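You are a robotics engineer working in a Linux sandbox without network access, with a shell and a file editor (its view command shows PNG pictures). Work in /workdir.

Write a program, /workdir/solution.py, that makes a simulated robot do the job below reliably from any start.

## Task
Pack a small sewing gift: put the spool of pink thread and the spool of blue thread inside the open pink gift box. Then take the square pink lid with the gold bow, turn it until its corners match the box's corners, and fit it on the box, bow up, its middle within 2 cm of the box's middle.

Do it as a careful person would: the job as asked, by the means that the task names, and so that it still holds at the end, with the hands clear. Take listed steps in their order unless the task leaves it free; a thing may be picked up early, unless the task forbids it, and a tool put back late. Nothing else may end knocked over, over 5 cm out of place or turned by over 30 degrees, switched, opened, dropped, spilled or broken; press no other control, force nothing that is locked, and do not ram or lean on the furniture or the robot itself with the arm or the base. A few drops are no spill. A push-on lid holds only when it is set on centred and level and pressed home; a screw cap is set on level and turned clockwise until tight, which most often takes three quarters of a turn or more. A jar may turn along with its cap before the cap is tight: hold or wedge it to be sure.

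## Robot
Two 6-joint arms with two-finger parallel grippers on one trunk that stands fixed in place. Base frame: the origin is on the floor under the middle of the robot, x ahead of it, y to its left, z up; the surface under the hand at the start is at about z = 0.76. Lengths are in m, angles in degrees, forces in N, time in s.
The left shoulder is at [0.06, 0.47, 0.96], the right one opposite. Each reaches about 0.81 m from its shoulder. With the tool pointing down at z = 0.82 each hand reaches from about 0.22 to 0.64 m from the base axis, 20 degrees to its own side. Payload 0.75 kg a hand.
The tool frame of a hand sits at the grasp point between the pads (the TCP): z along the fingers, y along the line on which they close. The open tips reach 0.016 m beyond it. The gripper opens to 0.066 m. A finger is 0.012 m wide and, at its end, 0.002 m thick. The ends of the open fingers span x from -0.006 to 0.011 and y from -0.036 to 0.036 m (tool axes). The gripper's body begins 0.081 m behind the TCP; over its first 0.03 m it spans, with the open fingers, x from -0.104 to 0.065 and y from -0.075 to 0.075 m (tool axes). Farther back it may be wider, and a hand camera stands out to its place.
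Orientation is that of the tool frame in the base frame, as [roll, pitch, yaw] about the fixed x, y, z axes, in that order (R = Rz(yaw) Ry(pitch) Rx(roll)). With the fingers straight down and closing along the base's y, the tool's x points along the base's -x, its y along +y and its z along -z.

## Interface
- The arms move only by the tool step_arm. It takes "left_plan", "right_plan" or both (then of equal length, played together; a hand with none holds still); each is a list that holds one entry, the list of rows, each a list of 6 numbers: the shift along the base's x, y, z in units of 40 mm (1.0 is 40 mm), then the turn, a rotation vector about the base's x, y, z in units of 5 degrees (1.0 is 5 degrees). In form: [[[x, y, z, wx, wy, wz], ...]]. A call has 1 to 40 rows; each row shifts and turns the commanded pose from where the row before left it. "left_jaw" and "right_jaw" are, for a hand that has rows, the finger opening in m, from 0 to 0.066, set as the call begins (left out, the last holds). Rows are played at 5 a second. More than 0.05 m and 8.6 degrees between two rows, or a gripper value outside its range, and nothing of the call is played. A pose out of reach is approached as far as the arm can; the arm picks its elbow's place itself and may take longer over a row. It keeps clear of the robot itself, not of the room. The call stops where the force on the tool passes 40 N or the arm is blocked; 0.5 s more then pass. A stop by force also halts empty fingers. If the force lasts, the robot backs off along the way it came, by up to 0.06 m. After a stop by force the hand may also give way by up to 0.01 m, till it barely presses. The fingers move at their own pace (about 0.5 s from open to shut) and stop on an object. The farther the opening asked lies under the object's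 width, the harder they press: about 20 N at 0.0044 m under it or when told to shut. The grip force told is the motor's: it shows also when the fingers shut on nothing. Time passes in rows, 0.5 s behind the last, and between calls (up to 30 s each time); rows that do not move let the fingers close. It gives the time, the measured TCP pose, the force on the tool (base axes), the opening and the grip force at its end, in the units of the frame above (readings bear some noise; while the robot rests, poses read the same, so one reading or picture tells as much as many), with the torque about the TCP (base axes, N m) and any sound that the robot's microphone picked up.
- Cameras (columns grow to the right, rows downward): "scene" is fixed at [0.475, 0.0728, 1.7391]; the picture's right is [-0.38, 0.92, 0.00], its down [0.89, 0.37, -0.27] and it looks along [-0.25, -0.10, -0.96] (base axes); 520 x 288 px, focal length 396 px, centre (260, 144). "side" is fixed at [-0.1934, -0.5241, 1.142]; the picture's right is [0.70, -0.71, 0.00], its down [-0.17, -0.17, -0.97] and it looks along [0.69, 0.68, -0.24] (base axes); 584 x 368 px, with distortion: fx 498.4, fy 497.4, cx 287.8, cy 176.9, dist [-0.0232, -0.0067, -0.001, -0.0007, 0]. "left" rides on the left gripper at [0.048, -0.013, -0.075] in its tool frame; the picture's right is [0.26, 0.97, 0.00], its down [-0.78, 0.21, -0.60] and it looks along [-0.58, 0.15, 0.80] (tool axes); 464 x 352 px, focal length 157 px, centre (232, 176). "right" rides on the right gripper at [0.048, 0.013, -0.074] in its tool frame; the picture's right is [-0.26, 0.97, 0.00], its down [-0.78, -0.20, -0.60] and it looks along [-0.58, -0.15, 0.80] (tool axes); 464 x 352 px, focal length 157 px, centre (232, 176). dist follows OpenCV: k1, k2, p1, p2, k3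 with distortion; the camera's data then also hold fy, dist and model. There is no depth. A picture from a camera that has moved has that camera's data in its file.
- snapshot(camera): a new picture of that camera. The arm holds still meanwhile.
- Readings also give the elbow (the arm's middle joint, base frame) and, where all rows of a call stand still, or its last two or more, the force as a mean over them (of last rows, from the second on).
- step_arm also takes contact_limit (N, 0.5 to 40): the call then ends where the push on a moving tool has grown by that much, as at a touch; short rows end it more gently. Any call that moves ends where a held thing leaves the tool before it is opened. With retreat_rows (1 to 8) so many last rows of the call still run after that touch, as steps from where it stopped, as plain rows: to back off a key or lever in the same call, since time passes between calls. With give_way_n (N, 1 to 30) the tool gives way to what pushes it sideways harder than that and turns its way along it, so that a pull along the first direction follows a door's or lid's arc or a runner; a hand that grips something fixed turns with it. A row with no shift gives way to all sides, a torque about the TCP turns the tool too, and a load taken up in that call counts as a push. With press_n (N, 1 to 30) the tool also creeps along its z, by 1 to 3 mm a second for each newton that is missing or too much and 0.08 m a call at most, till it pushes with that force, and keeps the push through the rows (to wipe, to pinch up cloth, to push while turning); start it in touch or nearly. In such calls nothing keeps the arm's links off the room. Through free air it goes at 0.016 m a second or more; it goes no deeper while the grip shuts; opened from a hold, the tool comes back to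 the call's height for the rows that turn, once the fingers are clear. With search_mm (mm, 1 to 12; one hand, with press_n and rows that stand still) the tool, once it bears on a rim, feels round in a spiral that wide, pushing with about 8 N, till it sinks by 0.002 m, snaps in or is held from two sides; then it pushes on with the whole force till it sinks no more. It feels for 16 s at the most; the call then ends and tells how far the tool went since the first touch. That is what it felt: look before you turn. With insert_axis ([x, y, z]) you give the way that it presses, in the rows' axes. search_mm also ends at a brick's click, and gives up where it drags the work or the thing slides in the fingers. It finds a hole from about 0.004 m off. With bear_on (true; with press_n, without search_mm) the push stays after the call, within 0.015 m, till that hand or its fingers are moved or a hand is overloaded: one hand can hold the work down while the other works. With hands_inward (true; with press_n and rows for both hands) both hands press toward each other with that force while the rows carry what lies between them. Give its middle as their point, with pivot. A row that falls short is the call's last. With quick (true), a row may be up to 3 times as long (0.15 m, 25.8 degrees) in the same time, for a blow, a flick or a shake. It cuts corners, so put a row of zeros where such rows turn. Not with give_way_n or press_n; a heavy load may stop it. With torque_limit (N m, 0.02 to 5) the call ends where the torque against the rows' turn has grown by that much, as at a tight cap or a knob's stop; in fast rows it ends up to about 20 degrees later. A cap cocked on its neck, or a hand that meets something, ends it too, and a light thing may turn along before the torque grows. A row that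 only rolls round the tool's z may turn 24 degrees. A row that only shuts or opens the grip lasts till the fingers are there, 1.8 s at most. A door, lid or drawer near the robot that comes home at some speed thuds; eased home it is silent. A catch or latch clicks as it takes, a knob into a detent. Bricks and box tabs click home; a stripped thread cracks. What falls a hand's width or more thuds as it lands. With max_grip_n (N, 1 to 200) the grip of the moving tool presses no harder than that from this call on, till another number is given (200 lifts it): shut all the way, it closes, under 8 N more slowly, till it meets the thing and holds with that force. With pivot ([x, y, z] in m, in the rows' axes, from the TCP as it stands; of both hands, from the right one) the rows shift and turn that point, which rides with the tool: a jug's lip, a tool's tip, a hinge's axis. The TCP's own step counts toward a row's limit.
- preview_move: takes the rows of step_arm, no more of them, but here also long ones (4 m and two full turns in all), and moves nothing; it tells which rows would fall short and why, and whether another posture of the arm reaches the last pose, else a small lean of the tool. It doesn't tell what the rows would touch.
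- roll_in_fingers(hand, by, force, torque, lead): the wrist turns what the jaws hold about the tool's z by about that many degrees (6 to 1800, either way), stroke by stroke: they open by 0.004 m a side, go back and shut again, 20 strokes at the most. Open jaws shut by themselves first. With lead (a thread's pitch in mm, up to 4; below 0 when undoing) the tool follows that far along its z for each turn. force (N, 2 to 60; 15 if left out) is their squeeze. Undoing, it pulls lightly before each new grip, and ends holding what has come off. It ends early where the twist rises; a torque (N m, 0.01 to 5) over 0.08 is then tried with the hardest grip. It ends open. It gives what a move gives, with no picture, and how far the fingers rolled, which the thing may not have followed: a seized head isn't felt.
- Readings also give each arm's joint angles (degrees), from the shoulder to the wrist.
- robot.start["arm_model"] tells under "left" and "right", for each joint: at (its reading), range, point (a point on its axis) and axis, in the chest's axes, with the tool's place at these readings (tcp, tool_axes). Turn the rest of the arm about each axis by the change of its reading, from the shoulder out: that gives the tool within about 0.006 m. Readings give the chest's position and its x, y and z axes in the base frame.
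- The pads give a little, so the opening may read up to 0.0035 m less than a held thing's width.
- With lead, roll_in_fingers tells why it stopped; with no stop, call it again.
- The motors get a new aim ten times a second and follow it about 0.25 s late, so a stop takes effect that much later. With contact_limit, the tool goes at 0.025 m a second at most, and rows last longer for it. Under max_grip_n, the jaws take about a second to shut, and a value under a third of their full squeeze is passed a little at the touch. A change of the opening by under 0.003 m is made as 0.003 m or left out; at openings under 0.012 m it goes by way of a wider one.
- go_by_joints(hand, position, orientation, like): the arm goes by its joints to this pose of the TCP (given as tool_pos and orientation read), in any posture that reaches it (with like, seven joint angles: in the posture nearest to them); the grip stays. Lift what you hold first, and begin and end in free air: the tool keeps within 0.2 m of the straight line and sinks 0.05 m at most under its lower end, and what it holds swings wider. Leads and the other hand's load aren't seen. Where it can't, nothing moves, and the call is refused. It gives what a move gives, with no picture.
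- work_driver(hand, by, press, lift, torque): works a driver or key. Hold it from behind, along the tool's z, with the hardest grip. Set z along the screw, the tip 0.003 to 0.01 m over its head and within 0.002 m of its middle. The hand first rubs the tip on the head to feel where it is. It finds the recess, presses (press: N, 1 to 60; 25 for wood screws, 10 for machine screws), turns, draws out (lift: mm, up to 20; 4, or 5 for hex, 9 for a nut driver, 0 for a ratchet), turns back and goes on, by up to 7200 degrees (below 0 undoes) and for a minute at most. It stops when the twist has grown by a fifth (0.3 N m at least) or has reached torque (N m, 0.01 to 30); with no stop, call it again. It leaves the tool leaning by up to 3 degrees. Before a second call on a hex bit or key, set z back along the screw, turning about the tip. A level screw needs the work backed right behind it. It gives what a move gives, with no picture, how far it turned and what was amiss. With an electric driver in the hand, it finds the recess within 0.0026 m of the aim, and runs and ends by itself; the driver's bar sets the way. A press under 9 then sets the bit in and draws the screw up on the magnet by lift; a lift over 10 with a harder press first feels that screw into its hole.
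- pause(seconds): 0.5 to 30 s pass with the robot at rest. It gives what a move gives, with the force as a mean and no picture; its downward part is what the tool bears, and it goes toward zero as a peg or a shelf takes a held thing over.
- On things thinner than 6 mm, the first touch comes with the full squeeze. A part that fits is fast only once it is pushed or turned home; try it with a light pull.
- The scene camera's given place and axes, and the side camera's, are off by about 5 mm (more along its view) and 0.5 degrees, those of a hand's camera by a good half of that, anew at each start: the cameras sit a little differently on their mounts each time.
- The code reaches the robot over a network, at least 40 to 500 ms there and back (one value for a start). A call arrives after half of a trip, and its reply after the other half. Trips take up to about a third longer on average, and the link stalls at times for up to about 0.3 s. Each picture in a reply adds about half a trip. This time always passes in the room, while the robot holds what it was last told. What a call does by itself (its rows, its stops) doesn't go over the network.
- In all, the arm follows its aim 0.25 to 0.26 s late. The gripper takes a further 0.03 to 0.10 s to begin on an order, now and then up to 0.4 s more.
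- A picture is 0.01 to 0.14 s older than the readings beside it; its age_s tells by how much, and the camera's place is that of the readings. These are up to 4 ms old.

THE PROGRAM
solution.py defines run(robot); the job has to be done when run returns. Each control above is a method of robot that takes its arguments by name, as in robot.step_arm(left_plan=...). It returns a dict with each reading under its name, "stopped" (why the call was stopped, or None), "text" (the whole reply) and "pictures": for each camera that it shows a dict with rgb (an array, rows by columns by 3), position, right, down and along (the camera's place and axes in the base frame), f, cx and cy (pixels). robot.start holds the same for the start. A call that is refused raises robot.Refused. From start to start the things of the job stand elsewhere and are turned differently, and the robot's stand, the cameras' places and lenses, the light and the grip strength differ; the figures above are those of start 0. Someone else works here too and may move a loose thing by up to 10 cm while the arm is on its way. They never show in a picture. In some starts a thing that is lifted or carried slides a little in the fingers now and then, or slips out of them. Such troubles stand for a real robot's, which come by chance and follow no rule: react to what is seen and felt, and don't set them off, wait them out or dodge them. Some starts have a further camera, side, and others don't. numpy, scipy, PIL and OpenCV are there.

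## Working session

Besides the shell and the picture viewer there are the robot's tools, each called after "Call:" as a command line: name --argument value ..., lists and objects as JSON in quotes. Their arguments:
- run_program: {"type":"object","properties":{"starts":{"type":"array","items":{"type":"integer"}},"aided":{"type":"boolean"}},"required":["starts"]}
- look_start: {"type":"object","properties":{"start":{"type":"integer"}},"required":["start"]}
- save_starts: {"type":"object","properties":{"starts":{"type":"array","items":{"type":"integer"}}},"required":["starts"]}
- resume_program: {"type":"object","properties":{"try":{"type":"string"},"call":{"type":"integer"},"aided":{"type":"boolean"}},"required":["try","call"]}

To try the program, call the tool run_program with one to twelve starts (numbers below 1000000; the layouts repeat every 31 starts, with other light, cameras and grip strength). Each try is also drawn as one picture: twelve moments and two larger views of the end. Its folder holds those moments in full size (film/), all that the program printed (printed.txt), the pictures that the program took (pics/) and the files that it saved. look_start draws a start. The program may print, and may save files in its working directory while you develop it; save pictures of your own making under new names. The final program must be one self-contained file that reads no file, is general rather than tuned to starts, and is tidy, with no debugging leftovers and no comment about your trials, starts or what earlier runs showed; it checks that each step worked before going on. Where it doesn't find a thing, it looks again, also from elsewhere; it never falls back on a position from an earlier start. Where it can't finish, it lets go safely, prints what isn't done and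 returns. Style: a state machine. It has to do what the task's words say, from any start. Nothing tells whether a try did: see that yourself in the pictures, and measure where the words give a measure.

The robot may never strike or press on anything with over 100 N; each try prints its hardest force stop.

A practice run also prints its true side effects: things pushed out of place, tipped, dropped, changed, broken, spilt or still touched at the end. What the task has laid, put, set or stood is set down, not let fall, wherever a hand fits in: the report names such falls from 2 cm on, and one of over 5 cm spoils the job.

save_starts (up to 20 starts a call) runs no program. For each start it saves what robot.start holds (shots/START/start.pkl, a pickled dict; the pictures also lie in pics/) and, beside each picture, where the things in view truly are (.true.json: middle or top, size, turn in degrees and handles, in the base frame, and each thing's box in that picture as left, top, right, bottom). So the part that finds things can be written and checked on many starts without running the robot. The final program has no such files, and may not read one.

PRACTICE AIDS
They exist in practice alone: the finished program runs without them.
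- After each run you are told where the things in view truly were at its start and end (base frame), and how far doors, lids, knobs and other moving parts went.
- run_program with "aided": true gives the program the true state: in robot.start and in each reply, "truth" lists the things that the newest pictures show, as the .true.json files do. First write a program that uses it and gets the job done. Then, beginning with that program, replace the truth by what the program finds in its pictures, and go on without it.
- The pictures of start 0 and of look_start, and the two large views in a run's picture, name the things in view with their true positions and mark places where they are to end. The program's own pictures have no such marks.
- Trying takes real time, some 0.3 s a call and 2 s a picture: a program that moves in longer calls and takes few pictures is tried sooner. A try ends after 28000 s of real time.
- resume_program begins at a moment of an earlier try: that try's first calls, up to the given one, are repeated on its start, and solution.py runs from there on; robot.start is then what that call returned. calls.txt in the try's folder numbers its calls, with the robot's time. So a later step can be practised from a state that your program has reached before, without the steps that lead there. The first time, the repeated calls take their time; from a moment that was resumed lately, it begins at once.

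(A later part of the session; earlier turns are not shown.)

View /workdir/v/t.png

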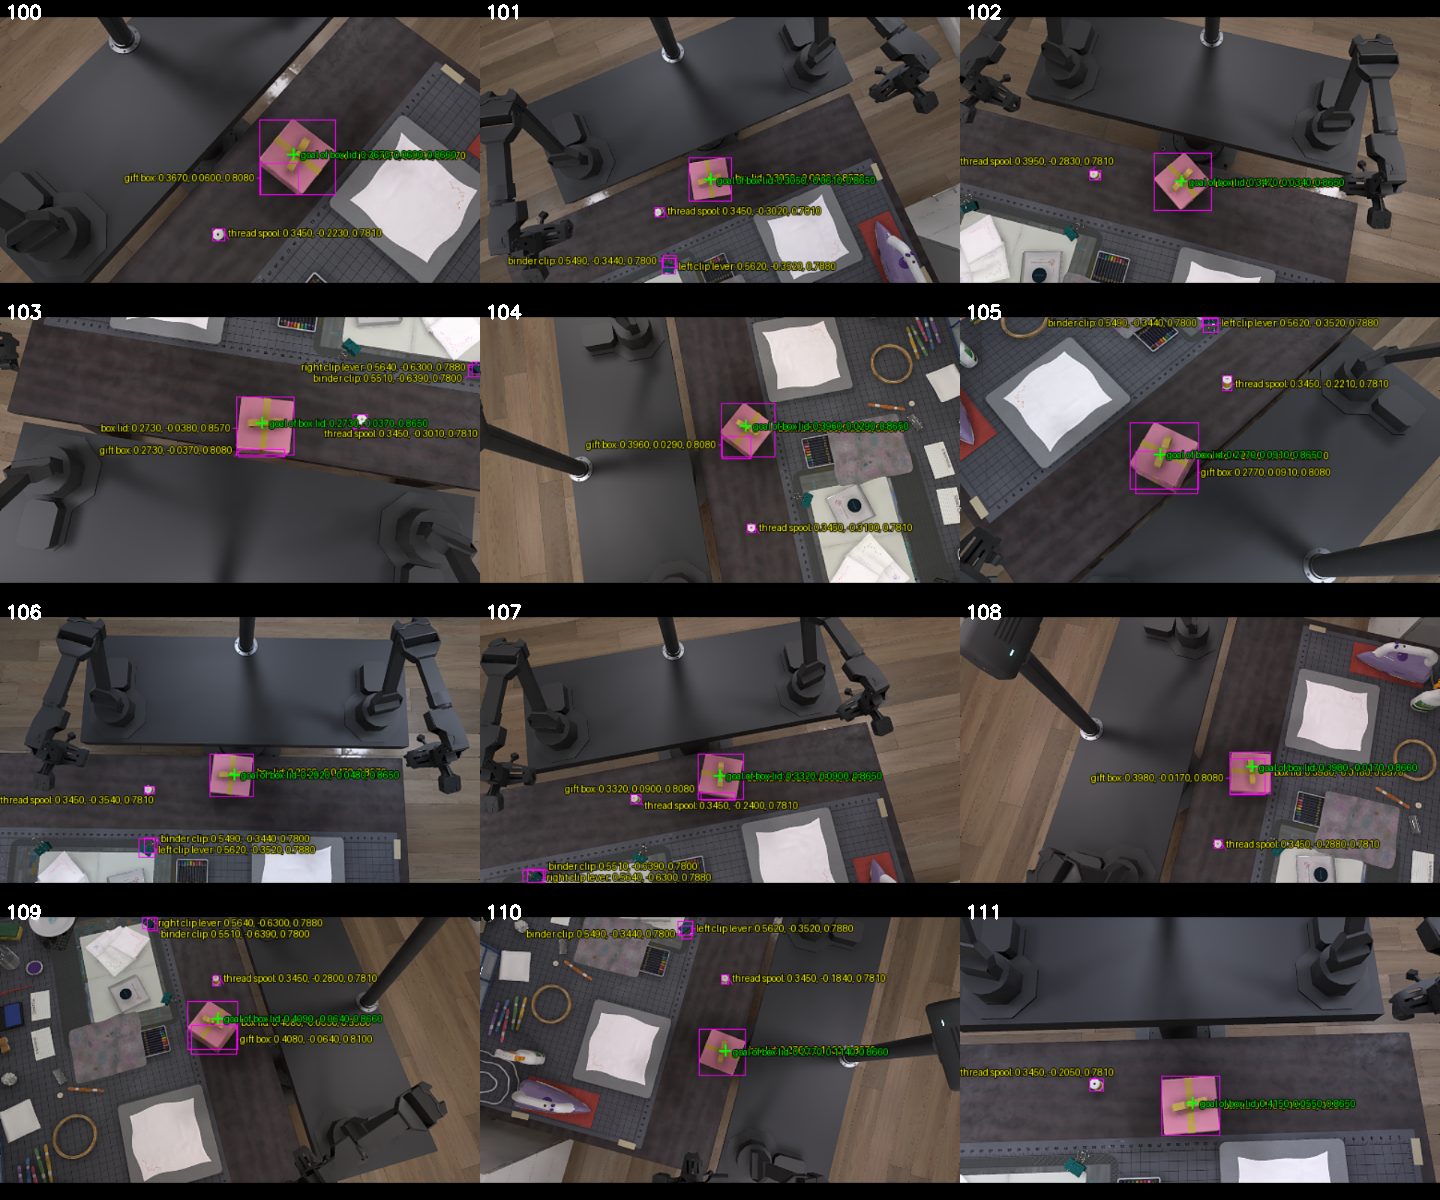

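View /workdir/runs/016_start107/film.png

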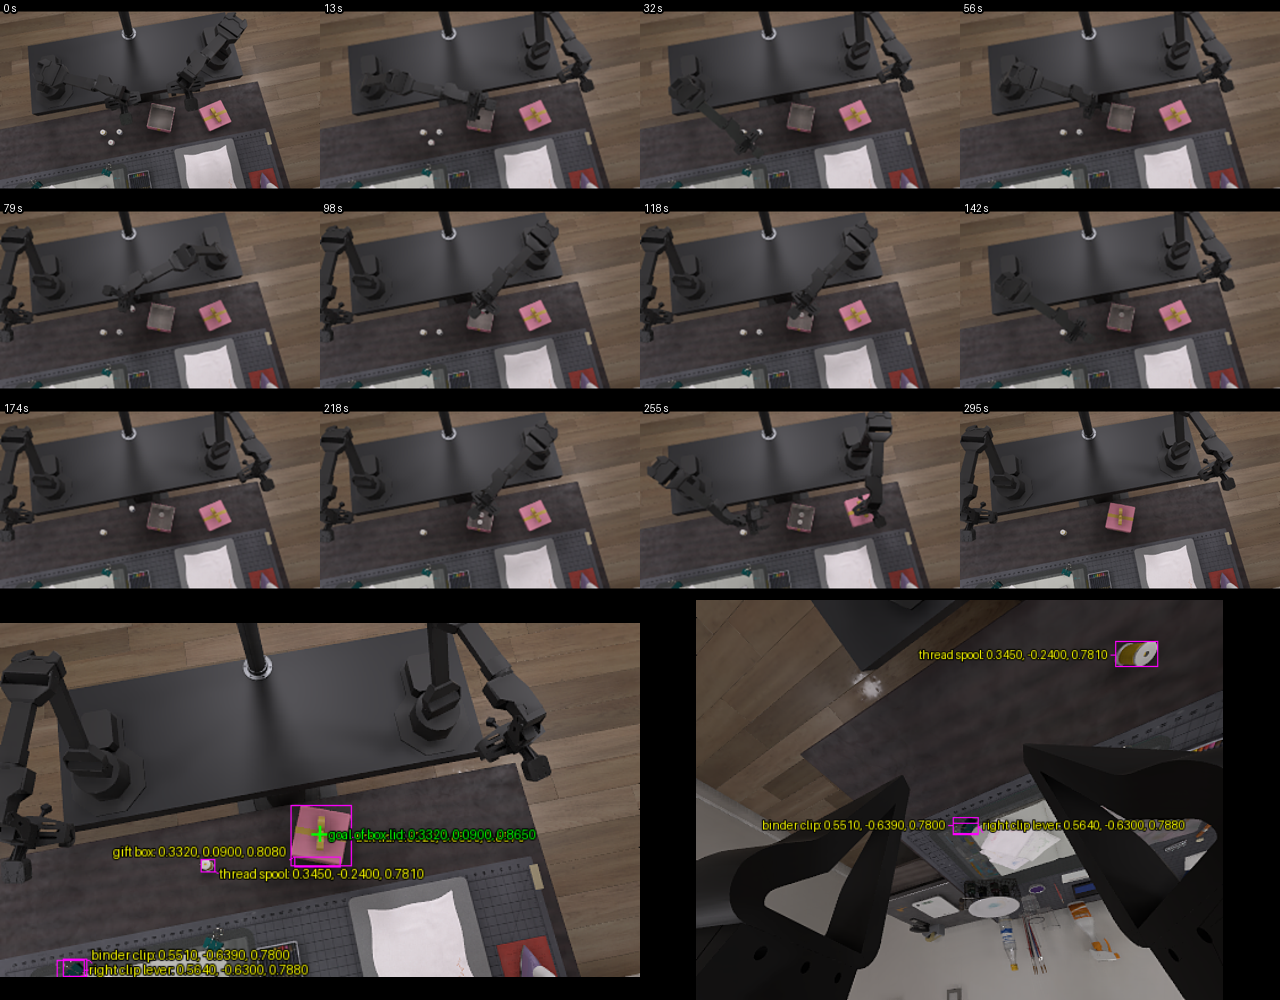

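Call:
run_program --starts '[112,113,114,115,116,117,118,119,120,121,122,123]'

```text
start 112: the program ran to its end; ended at 312 s after 141 calls; force stops 0; side effects: none; picture: runs/017_start112/film.png
truly, at the start (base frame, m): thread spool middle [0.448, -0.182, 0.781], turned -144.0 degrees; gift box top [0.395, 0.036, 0.764], turned 4.0 degrees; thread spool middle [0.395, -0.222, 0.781], turned -43.0 degrees; box lid middle [0.285, 0.306, 0.786], turned -102.0 degrees; gift box middle [0.395, 0.036, 0.808], turned 4.0 degrees; thread spool middle [0.345, -0.232, 0.781], turned -90.0 degrees; left clip lever middle [0.562, -0.252, 0.788], turned to -1.4 degrees (shut -29.0, open 20.0); binder clip middle [0.549, -0.244, 0.78], turned -123.0 degrees
truly, at the end (base frame, m): thread spool middle [0.4, 0.009, 0.785], turned -130.0 degrees; thread spool middle [0.398, 0.051, 0.785], turned 32.0 degrees; box lid middle [0.398, 0.031, 0.857], turned -87.0 degrees; gift box middle [0.398, 0.032, 0.808], turned 3.0 degrees; thread spool middle [0.345, -0.232, 0.781], turned -90.0 degrees; right clip lever middle [0.564, -0.63, 0.788], turned to -1.3 degrees (shut -29.0, open 20.0); binder clip middle [0.552, -0.639, 0.78], turned -52.0 degrees
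truly, parts that move: left clip lever turns from -29 (shut) to 20 (open) degrees: -1.4 at the start, -1.4 to -1.4 on the way, -1.4 at the end; napkin box lid turns from 0 (shut) to 150 (open) degrees: -0 at the start, -0 to -0 on the way, -0 at the end; right clip lever turns from -29 (shut) to 20 (open) degrees: -1.3 at the start, -1.3 to -1.3 on the way, -1.3 at the end
Done: both spools are in the box and the lid is on.

start 113: the program ran to its end; ended at 178 s after 93 calls; force stops 0; side effects: none; picture: runs/017_start113/film.png
truly, at the start (base frame, m): thread spool middle [0.395, -0.327, 0.781], turned -7.0 degrees; gift box top [0.408, -0.003, 0.764], turned -75.0 degrees; thread spool middle [0.231, -0.111, 0.781], turned 87.0 degrees; box lid middle [0.381, 0.324, 0.786], turned 121.0 degrees; gift box middle [0.408, -0.003, 0.808], turned -75.0 degrees; thread spool middle [0.345, -0.314, 0.781], turned -90.0 degrees; orange stitched napkin middle [0.679, 0.197, 0.775], its own corners [[0.542, 0.321, 0.775], [0.55, 0.078, 0.775], [0.799, 0.082, 0.776], [0.791, 0.325, 0.775]], 100% lying open; felt pressing board middle [0.675, 0.2, 0.768], turned -90.0 degrees
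truly, at the end (base frame, m): thread spool middle [0.39, -0.013, 0.785], turned 1.0 degrees; thread spool middle [0.438, -0.002, 0.785], turned 67.0 degrees; box lid middle [0.411, -0.009, 0.857], turned 106.0 degrees; gift box middle [0.411, -0.008, 0.808], turned -74.0 degrees; thread spool middle [0.345, -0.314, 0.781], turned -90.0 degrees; left clip lever middle [0.562, -0.352, 0.788], turned to -1.4 degrees (shut -29.0, open 20.0); binder clip middle [0.549, -0.344, 0.78], turned -123.0 degrees
truly, parts that move: left clip lever turns from -29 (shut) to 20 (open) degrees: -1.4 at the start, -1.4 to -1.4 on the way, -1.4 at the end; napkin box lid turns from 0 (shut) to 150 (open) degrees: -0 at the start, -0 to -0 on the way, -0 at the end
Done: both spools are in the box and the lid is on.

start 114: the program ran to its end; ended at 269 s after 136 calls; force stops 0; side effects: none; picture: runs/017_start114/film.png
truly, at the start (base frame, m): thread spool middle [0.413, -0.08, 0.781], turned 102.0 degrees; gift box top [0.359, 0.118, 0.764], turned 55.0 degrees; thread spool middle [0.329, -0.154, 0.781], turned 49.0 degrees; box lid middle [0.364, 0.349, 0.786], turned 123.0 degrees; gift box middle [0.359, 0.118, 0.808], turned 55.0 degrees; thread spool middle [0.384, -0.17, 0.781], turned -90.0 degrees; left clip lever middle [0.562, -0.252, 0.788], turned to -1.4 degrees (shut -29.0, open 20.0); binder clip middle [0.549, -0.244, 0.78], turned -123.0 degrees; ink pencil middle [0.687, -0.102, 0.768], turned -90.0 degrees; ink pencil middle [0.687, -0.07, 0.768], turned -90.0 degrees; ink pencil middle [0.688, -0.091, 0.768], turned -90.0 degrees; ink pencil middle [0.69, -0.081, 0.768], turned -90.0 degrees; ink pencil middle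 [0.687, -0.134, 0.768], turned -90.0 degrees; ink pencil middle [0.688, -0.123, 0.768], turned -90.0 degrees; ink pencil middle [0.688, -0.059, 0.768], turned -90.0 degrees; ink pencil middle [0.69, -0.112, 0.768], turned -90.0 degrees
truly, at the end (base frame, m): thread spool middle [0.378, 0.104, 0.785], turned 111.0 degrees; thread spool middle [0.345, 0.129, 0.785], turned 131.0 degrees; box lid middle [0.361, 0.115, 0.857], turned 145.0 degrees; gift box middle [0.36, 0.115, 0.808], turned 55.0 degrees; right clip lever middle [0.564, -0.63, 0.788], turned to -1.3 degrees (shut -29.0, open 20.0); binder clip middle [0.551, -0.639, 0.78], turned -52.0 degrees
truly, parts that move: left clip lever turns from -29 (shut) to 20 (open) degrees: -1.4 at the start, -1.4 to -1.4 on the way, -1.4 at the end; right clip lever turns from -29 (shut) to 20 (open) degrees: -1.3 at the start, -1.3 to -1.3 on the way, -1.3 at the end
Done: both spools are in the box and the lid is on.

start 115: the program ran to its end; ended at 277 s after 136 calls; force stops 0; side effects: none; picture: runs/017_start115/film.png
truly, at the start (base frame, m): thread spool middle [0.407, -0.103, 0.781], turned 22.0 degrees; gift box top [0.389, 0.051, 0.764], turned -165.0 degrees; thread spool middle [0.236, 0.024, 0.781], turned 20.0 degrees; box lid middle [0.275, 0.331, 0.786], turned 97.0 degrees; gift box middle [0.389, 0.051, 0.808], turned -165.0 degrees; thread spool middle [0.345, -0.195, 0.781], turned -90.0 degrees; orange stitched napkin middle [0.679, 0.197, 0.775], its own corners [[0.542, 0.321, 0.775], [0.55, 0.078, 0.775], [0.799, 0.082, 0.776], [0.791, 0.325, 0.775]], 100% lying open; felt pressing board middle [0.675, 0.2, 0.768], turned -90.0 degrees
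truly, at the end (base frame, m): thread spool middle [0.387, 0.071, 0.785], turned -25.0 degrees; thread spool middle [0.401, 0.03, 0.785], turned 15.0 degrees; box lid middle [0.392, 0.05, 0.857], turned 109.0 degrees; gift box middle [0.392, 0.049, 0.808], turned -162.0 degrees; thread spool middle [0.345, -0.195, 0.781], turned -90.0 degrees; left clip lever middle [0.562, -0.352, 0.788], turned to -1.4 degrees (shut -29.0, open 20.0); binder clip middle [0.549, -0.344, 0.78], turned -123.0 degrees
truly, parts that move: left clip lever turns from -29 (shut) to 20 (open) degrees: -1.4 at the start, -1.4 to -1.4 on the way, -1.4 at the end
A move was cut short: stopped in row 5 (left hand): the held thing left the tool; the commanded pose is now the measured one
Done: both spools are in the box and the lid is on.

start 116: the program ran to its end; ended at 260 s after 115 calls; force stops 0; side effects: none; picture: runs/017_start116/film.png
truly, at the start (base frame, m): thread spool middle [0.332, -0.174, 0.781], turned 151.0 degrees; gift box top [0.276, 0.085, 0.764], turned 13.0 degrees; thread spool middle [0.398, -0.214, 0.781], turned 91.0 degrees; box lid middle [0.306, 0.278, 0.786], turned -158.0 degrees; gift box middle [0.276, 0.085, 0.808], turned 13.0 degrees; thread spool middle [0.345, -0.294, 0.781], turned -90.0 degrees; left clip lever middle [0.562, -0.252, 0.788], turned to -1.4 degrees (shut -29.0, open 20.0); binder clip middle [0.549, -0.244, 0.78], turned -123.0 degrees; ink pencil middle [0.687, -0.133, 0.768], turned -90.0 degrees; ink pencil middle [0.687, -0.102, 0.768], turned -90.0 degrees; ink pencil middle [0.688, -0.123, 0.768], turned -90.0 degrees; ink pencil middle [0.69, -0.112, 0.768], turned -90.0 degrees; ink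 pencil middle [0.688, -0.091, 0.768], turned -90.0 degrees; ink pencil middle [0.687, -0.07, 0.768], turned -90.0 degrees; ink pencil middle [0.69, -0.08, 0.768], turned -90.0 degrees; ink pencil middle [0.688, -0.059, 0.768], turned -90.0 degrees
truly, at the end (base frame, m): thread spool middle [0.285, 0.064, 0.785], turned -152.0 degrees; thread spool middle [0.274, 0.102, 0.785], turned 160.0 degrees; box lid middle [0.279, 0.082, 0.857], turned 103.0 degrees; gift box middle [0.278, 0.083, 0.808], turned 13.0 degrees; thread spool middle [0.345, -0.294, 0.781], turned -90.0 degrees; right clip lever middle [0.564, -0.63, 0.788], turned to -1.3 degrees (shut -29.0, open 20.0); binder clip middle [0.552, -0.639, 0.78], turned -52.0 degrees
truly, parts that move: left clip lever turns from -29 (shut) to 20 (open) degrees: -1.4 at the start, -1.4 to -1.4 on the way, -1.4 at the end; right clip lever turns from -29 (shut) to 20 (open) degrees: -1.3 at the start, -1.3 to -1.3 on the way, -1.3 at the end; napkin box lid turns from 0 (shut) to 150 (open) degrees: -0 at the start, -0 to -0 on the way, -0 at the end
Done: both spools are in the box and the lid is on.

start 117: the program ran to its end; ended at 243 s after 119 calls; force stops 0; side effects: none; picture: runs/017_start117/film.png
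truly, at the start (base frame, m): thread spool middle [0.405, -0.135, 0.781], turned 55.0 degrees; gift box top [0.303, 0.107, 0.764], turned 134.0 degrees; thread spool middle [0.229, -0.049, 0.781], turned 87.0 degrees; box lid middle [0.288, 0.314, 0.786], turned -29.0 degrees; gift box middle [0.303, 0.107, 0.808], turned 134.0 degrees; thread spool middle [0.345, -0.2, 0.781], turned -90.0 degrees; left clip lever middle [0.562, -0.252, 0.788], turned to -1.4 degrees (shut -29.0, open 20.0); binder clip middle [0.549, -0.244, 0.78], turned -123.0 degrees
truly, at the end (base frame, m): thread spool middle [0.318, 0.089, 0.785], turned 86.0 degrees; thread spool middle [0.289, 0.119, 0.785], turned 67.0 degrees; box lid middle [0.304, 0.103, 0.857], turned -46.0 degrees; gift box middle [0.303, 0.104, 0.808], turned 134.0 degrees; right clip lever middle [0.564, -0.63, 0.788], turned to -1.3 degrees (shut -29.0, open 20.0); binder clip middle [0.552, -0.639, 0.78], turned -52.0 degrees; thread spool middle [0.345, -0.2, 0.781], turned -90.0 degrees
truly, parts that move: left clip lever turns from -29 (shut) to 20 (open) degrees: -1.4 at the start, -1.4 to -1.4 on the way, -1.4 at the end; right clip lever turns from -29 (shut) to 20 (open) degrees: -1.3 at the start, -1.3 to -1.3 on the way, -1.3 at the end
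Done: both spools are in the box and the lid is on.

start 118: the program ran to its end; ended at 281 s after 155 calls; force stops 0; side effects: none; picture: runs/017_start118/film.png
truly, at the start (base frame, m): thread spool middle [0.384, -0.134, 0.781], turned 93.0 degrees; gift box top [0.33, 0.061, 0.764], turned 168.0 degrees; thread spool middle [0.346, -0.188, 0.781], turned 0.0 degrees; box lid middle [0.28, 0.276, 0.786], turned -108.0 degrees; gift box middle [0.33, 0.061, 0.808], turned 168.0 degrees; thread spool middle [0.345, -0.335, 0.781], turned -90.0 degrees; orange stitched napkin middle [0.679, 0.297, 0.775], its own corners [[0.542, 0.421, 0.775], [0.55, 0.178, 0.775], [0.799, 0.182, 0.776], [0.791, 0.425, 0.775]], 100% lying open; left clip lever middle [0.562, -0.252, 0.788], turned to -1.4 degrees (shut -29.0, open 20.0); felt pressing board middle [0.675, 0.3, 0.768], turned -90.0 degrees; binder clip middle [0.549, -0.244, 0.78], turned -123.0 degrees
truly, at the end (base frame, m): thread spool middle [0.332, 0.03, 0.785], turned 123.0 degrees; thread spool middle [0.341, 0.082, 0.785], turned -59.0 degrees; box lid middle [0.334, 0.051, 0.857], turned -103.0 degrees; gift box middle [0.335, 0.051, 0.808], turned 167.0 degrees; thread spool middle [0.345, -0.335, 0.781], turned -90.0 degrees; right clip lever middle [0.564, -0.63, 0.788], turned to -1.3 degrees (shut -29.0, open 20.0); binder clip middle [0.552, -0.639, 0.78], turned -52.0 degrees
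truly, parts that move: left clip lever turns from -29 (shut) to 20 (open) degrees: -1.4 at the start, -1.4 to -1.4 on the way, -1.4 at the end; napkin box lid turns from 0 (shut) to 150 (open) degrees: -0 at the start, -0 to -0 on the way, -0 at the end; right clip lever turns from -29 (shut) to 20 (open) degrees: -1.3 at the start, -1.3 to -1.3 on the way, -1.3 at the end
A move was cut short: stopped in row 6 (left hand): the held thing left the tool; the commanded pose is now the measured one
Done: both spools are in the box and the lid is on.

start 119: the program ran to its end; ended at 175 s after 106 calls; force stops 0; side effects: none; picture: runs/017_start119/film.png
truly, at the start (base frame, m): thread spool middle [0.34, -0.127, 0.781], turned 52.0 degrees; gift box top [0.278, 0.015, 0.764], turned -107.0 degrees; thread spool middle [0.309, -0.193, 0.781], turned -42.0 degrees; box lid middle [0.394, 0.212, 0.786], turned -107.0 degrees; gift box middle [0.278, 0.015, 0.808], turned -107.0 degrees; thread spool middle [0.345, -0.259, 0.781], turned -90.0 degrees; left clip lever middle [0.562, -0.252, 0.788], turned to -1.4 degrees (shut -29.0, open 20.0); binder clip middle [0.549, -0.244, 0.78], turned -123.0 degrees
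truly, at the end (base frame, m): thread spool middle [0.271, -0.018, 0.785], turned 83.0 degrees; thread spool middle [0.288, 0.028, 0.785], turned -13.0 degrees; box lid middle [0.282, 0.01, 0.857], turned -101.0 degrees; gift box middle [0.282, 0.011, 0.808], turned -102.0 degrees; thread spool middle [0.345, -0.259, 0.781], turned -90.0 degrees; right clip lever middle [0.564, -0.63, 0.788], turned to -1.3 degrees (shut -29.0, open 20.0); binder clip middle [0.552, -0.639, 0.78], turned -52.0 degrees
truly, parts that move: left clip lever turns from -29 (shut) to 20 (open) degrees: -1.4 at the start, -1.4 to -1.4 on the way, -1.4 at the end; napkin box lid turns from 0 (shut) to 150 (open) degrees: -0 at the start, -0 to -0 on the way, -0 at the end; right clip lever turns from -29 (shut) to 20 (open) degrees: -1.3 at the start, -1.3 to -1.3 on the way, -1.3 at the end
Done: both spools are in the box and the lid is on.

start 120: the program ran to its end; ended at 197 s after 93 calls; force stops 0; side effects: none; picture: runs/017_start120/film.png
truly, at the start (base frame, m): thread spool middle [0.28, -0.034, 0.781], turned 178.0 degrees; gift box top [0.33, 0.11, 0.764], turned -80.0 degrees; thread spool middle [0.237, -0.032, 0.781], turned -90.0 degrees; box lid middle [0.294, 0.404, 0.786], turned 132.0 degrees; gift box middle [0.33, 0.11, 0.808], turned -80.0 degrees; thread spool middle [0.345, -0.199, 0.781], turned -90.0 degrees; orange stitched napkin middle [0.679, 0.197, 0.775], its own corners [[0.542, 0.321, 0.775], [0.55, 0.078, 0.775], [0.799, 0.082, 0.776], [0.791, 0.325, 0.775]], 100% lying open; felt pressing board middle [0.675, 0.2, 0.768], turned -90.0 degrees
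truly, at the end (base frame, m): thread spool middle [0.336, 0.093, 0.785], turned 90.0 degrees; thread spool middle [0.331, 0.132, 0.785], turned -99.0 degrees; box lid middle [0.333, 0.11, 0.857], turned 101.0 degrees; gift box middle [0.333, 0.111, 0.808], turned -79.0 degrees; thread spool middle [0.345, -0.199, 0.781], turned -90.0 degrees; binder clip middle [0.549, -0.344, 0.78], turned -123.0 degrees
truly, parts that move: left clip lever turns from -29 (shut) to 20 (open) degrees: -1.4 at the start, -1.4 to -1.4 on the way, -1.4 at the end; right clip lever turns from -29 (shut) to 20 (open) degrees: -1.3 at the start, -1.3 to -1.3 on the way, -1.3 at the end
Done: both spools are in the box and the lid is on.

start 121: the program ran to its end; ended at 222 s after 122 calls; force stops 0; side effects: none; picture: runs/017_start121/film.png
truly, at the start (base frame, m): thread spool middle [0.465, -0.193, 0.781], turned -157.0 degrees; gift box top [0.362, -0.035, 0.764], turned -79.0 degrees; thread spool middle [0.246, -0.061, 0.781], turned 61.0 degrees; box lid middle [0.356, 0.293, 0.786], turned -138.0 degrees; gift box middle [0.362, -0.035, 0.808], turned -79.0 degrees; thread spool middle [0.345, -0.296, 0.781], turned -90.0 degrees; left clip lever middle [0.562, -0.302, 0.788], turned to -1.4 degrees (shut -29.0, open 20.0); binder clip middle [0.549, -0.294, 0.78], turned -123.0 degrees
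truly, at the end (base frame, m): thread spool middle [0.345, -0.044, 0.785], turned 110.0 degrees; thread spool middle [0.385, -0.036, 0.785], turned 51.0 degrees; box lid middle [0.365, -0.039, 0.857], turned 101.0 degrees; gift box middle [0.365, -0.038, 0.808], turned -79.0 degrees; thread spool middle [0.345, -0.296, 0.781], turned -90.0 degrees; right clip lever middle [0.564, -0.68, 0.788], turned to -1.3 degrees (shut -29.0, open 20.0); binder clip middle [0.552, -0.689, 0.78], turned -52.0 degrees
truly, parts that move: left clip lever turns from -29 (shut) to 20 (open) degrees: -1.4 at the start, -1.4 to -1.4 on the way, -1.4 at the end; right clip lever turns from -29 (shut) to 20 (open) degrees: -1.3 at the start, -1.3 to -1.3 on the way, -1.3 at the end
A move was cut short: stopped in row 5 (left hand): the held thing left the tool; the commanded pose is now the measured one
Done: both spools are in the box and the lid is on.

start 122: the program ran to its end; ended at 207 s after 111 calls; force stops 0; side effects: none; picture: runs/017_start122/film.png
truly, at the start (base frame, m): thread spool middle [0.456, -0.135, 0.781], turned 147.0 degrees; gift box top [0.341, 0.004, 0.764], turned 146.0 degrees; thread spool middle [0.374, -0.122, 0.781], turned -153.0 degrees; box lid middle [0.288, 0.266, 0.786], turned -137.0 degrees; gift box middle [0.341, 0.004, 0.808], turned 146.0 degrees; thread spool middle [0.345, -0.277, 0.781], turned -90.0 degrees; left clip lever middle [0.562, -0.302, 0.788], turned to -1.4 degrees (shut -29.0, open 20.0); binder clip middle [0.549, -0.294, 0.78], turned -123.0 degrees
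truly, at the end (base frame, m): thread spool middle [0.329, -0.015, 0.785], turned 111.0 degrees; thread spool middle [0.353, 0.018, 0.785], turned 171.0 degrees; box lid middle [0.343, 0.003, 0.857], turned -34.0 degrees; gift box middle [0.342, 0.003, 0.808], turned 146.0 degrees; thread spool middle [0.345, -0.277, 0.781], turned -90.0 degrees; right clip lever middle [0.564, -0.68, 0.788], turned to -1.3 degrees (shut -29.0, open 20.0); binder clip middle [0.552, -0.689, 0.78], turned -52.0 degrees; left clip lever middle [0.562, -0.302, 0.788], turned to -1.4 degrees (shut -29.0, open 20.0)
truly, parts that move: left clip lever turns from -29 (shut) to 20 (open) degrees: -1.4 at the start, -1.4 to -1.4 on the way, -1.4 at the end; right clip lever turns from -29 (shut) to 20 (open) degrees: -1.3 at the start, -1.3 to -1.3 on the way, -1.3 at the end
Done: both spools are in the box and the lid is on.

start 123: the program ran to its end; ended at 234 s after 135 calls; force stops 0; side effects: none; picture: runs/017_start123/film.png
truly, at the start (base frame, m): thread spool middle [0.4, -0.094, 0.781], turned -70.0 degrees; gift box top [0.368, 0.049, 0.764], turned 2.0 degrees; thread spool middle [0.252, -0.173, 0.781], turned 63.0 degrees; box lid middle [0.377, 0.285, 0.786], turned 72.0 degrees; gift box middle [0.368, 0.049, 0.808], turned 2.0 degrees; thread spool middle [0.376, -0.27, 0.781], turned -90.0 degrees
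truly, at the end (base frame, m): thread spool middle [0.369, 0.068, 0.785], turned -23.0 degrees; thread spool middle [0.373, 0.025, 0.785], turned 41.0 degrees; box lid middle [0.37, 0.044, 0.857], turned 93.0 degrees; gift box middle [0.37, 0.045, 0.808], turned 3.0 degrees; thread spool middle [0.376, -0.27, 0.781], turned -90.0 degrees; left clip lever middle [0.562, -0.352, 0.788], turned to -1.4 degrees (shut -29.0, open 20.0); binder clip middle [0.549, -0.344, 0.78], turned -123.0 degrees
truly, parts that move: left clip lever turns from -29 (shut) to 20 (open) degrees: -1.4 at the start, -1.4 to -1.4 on the way, -1.4 at the end
Done: both spools are in the box and the lid is on.
```

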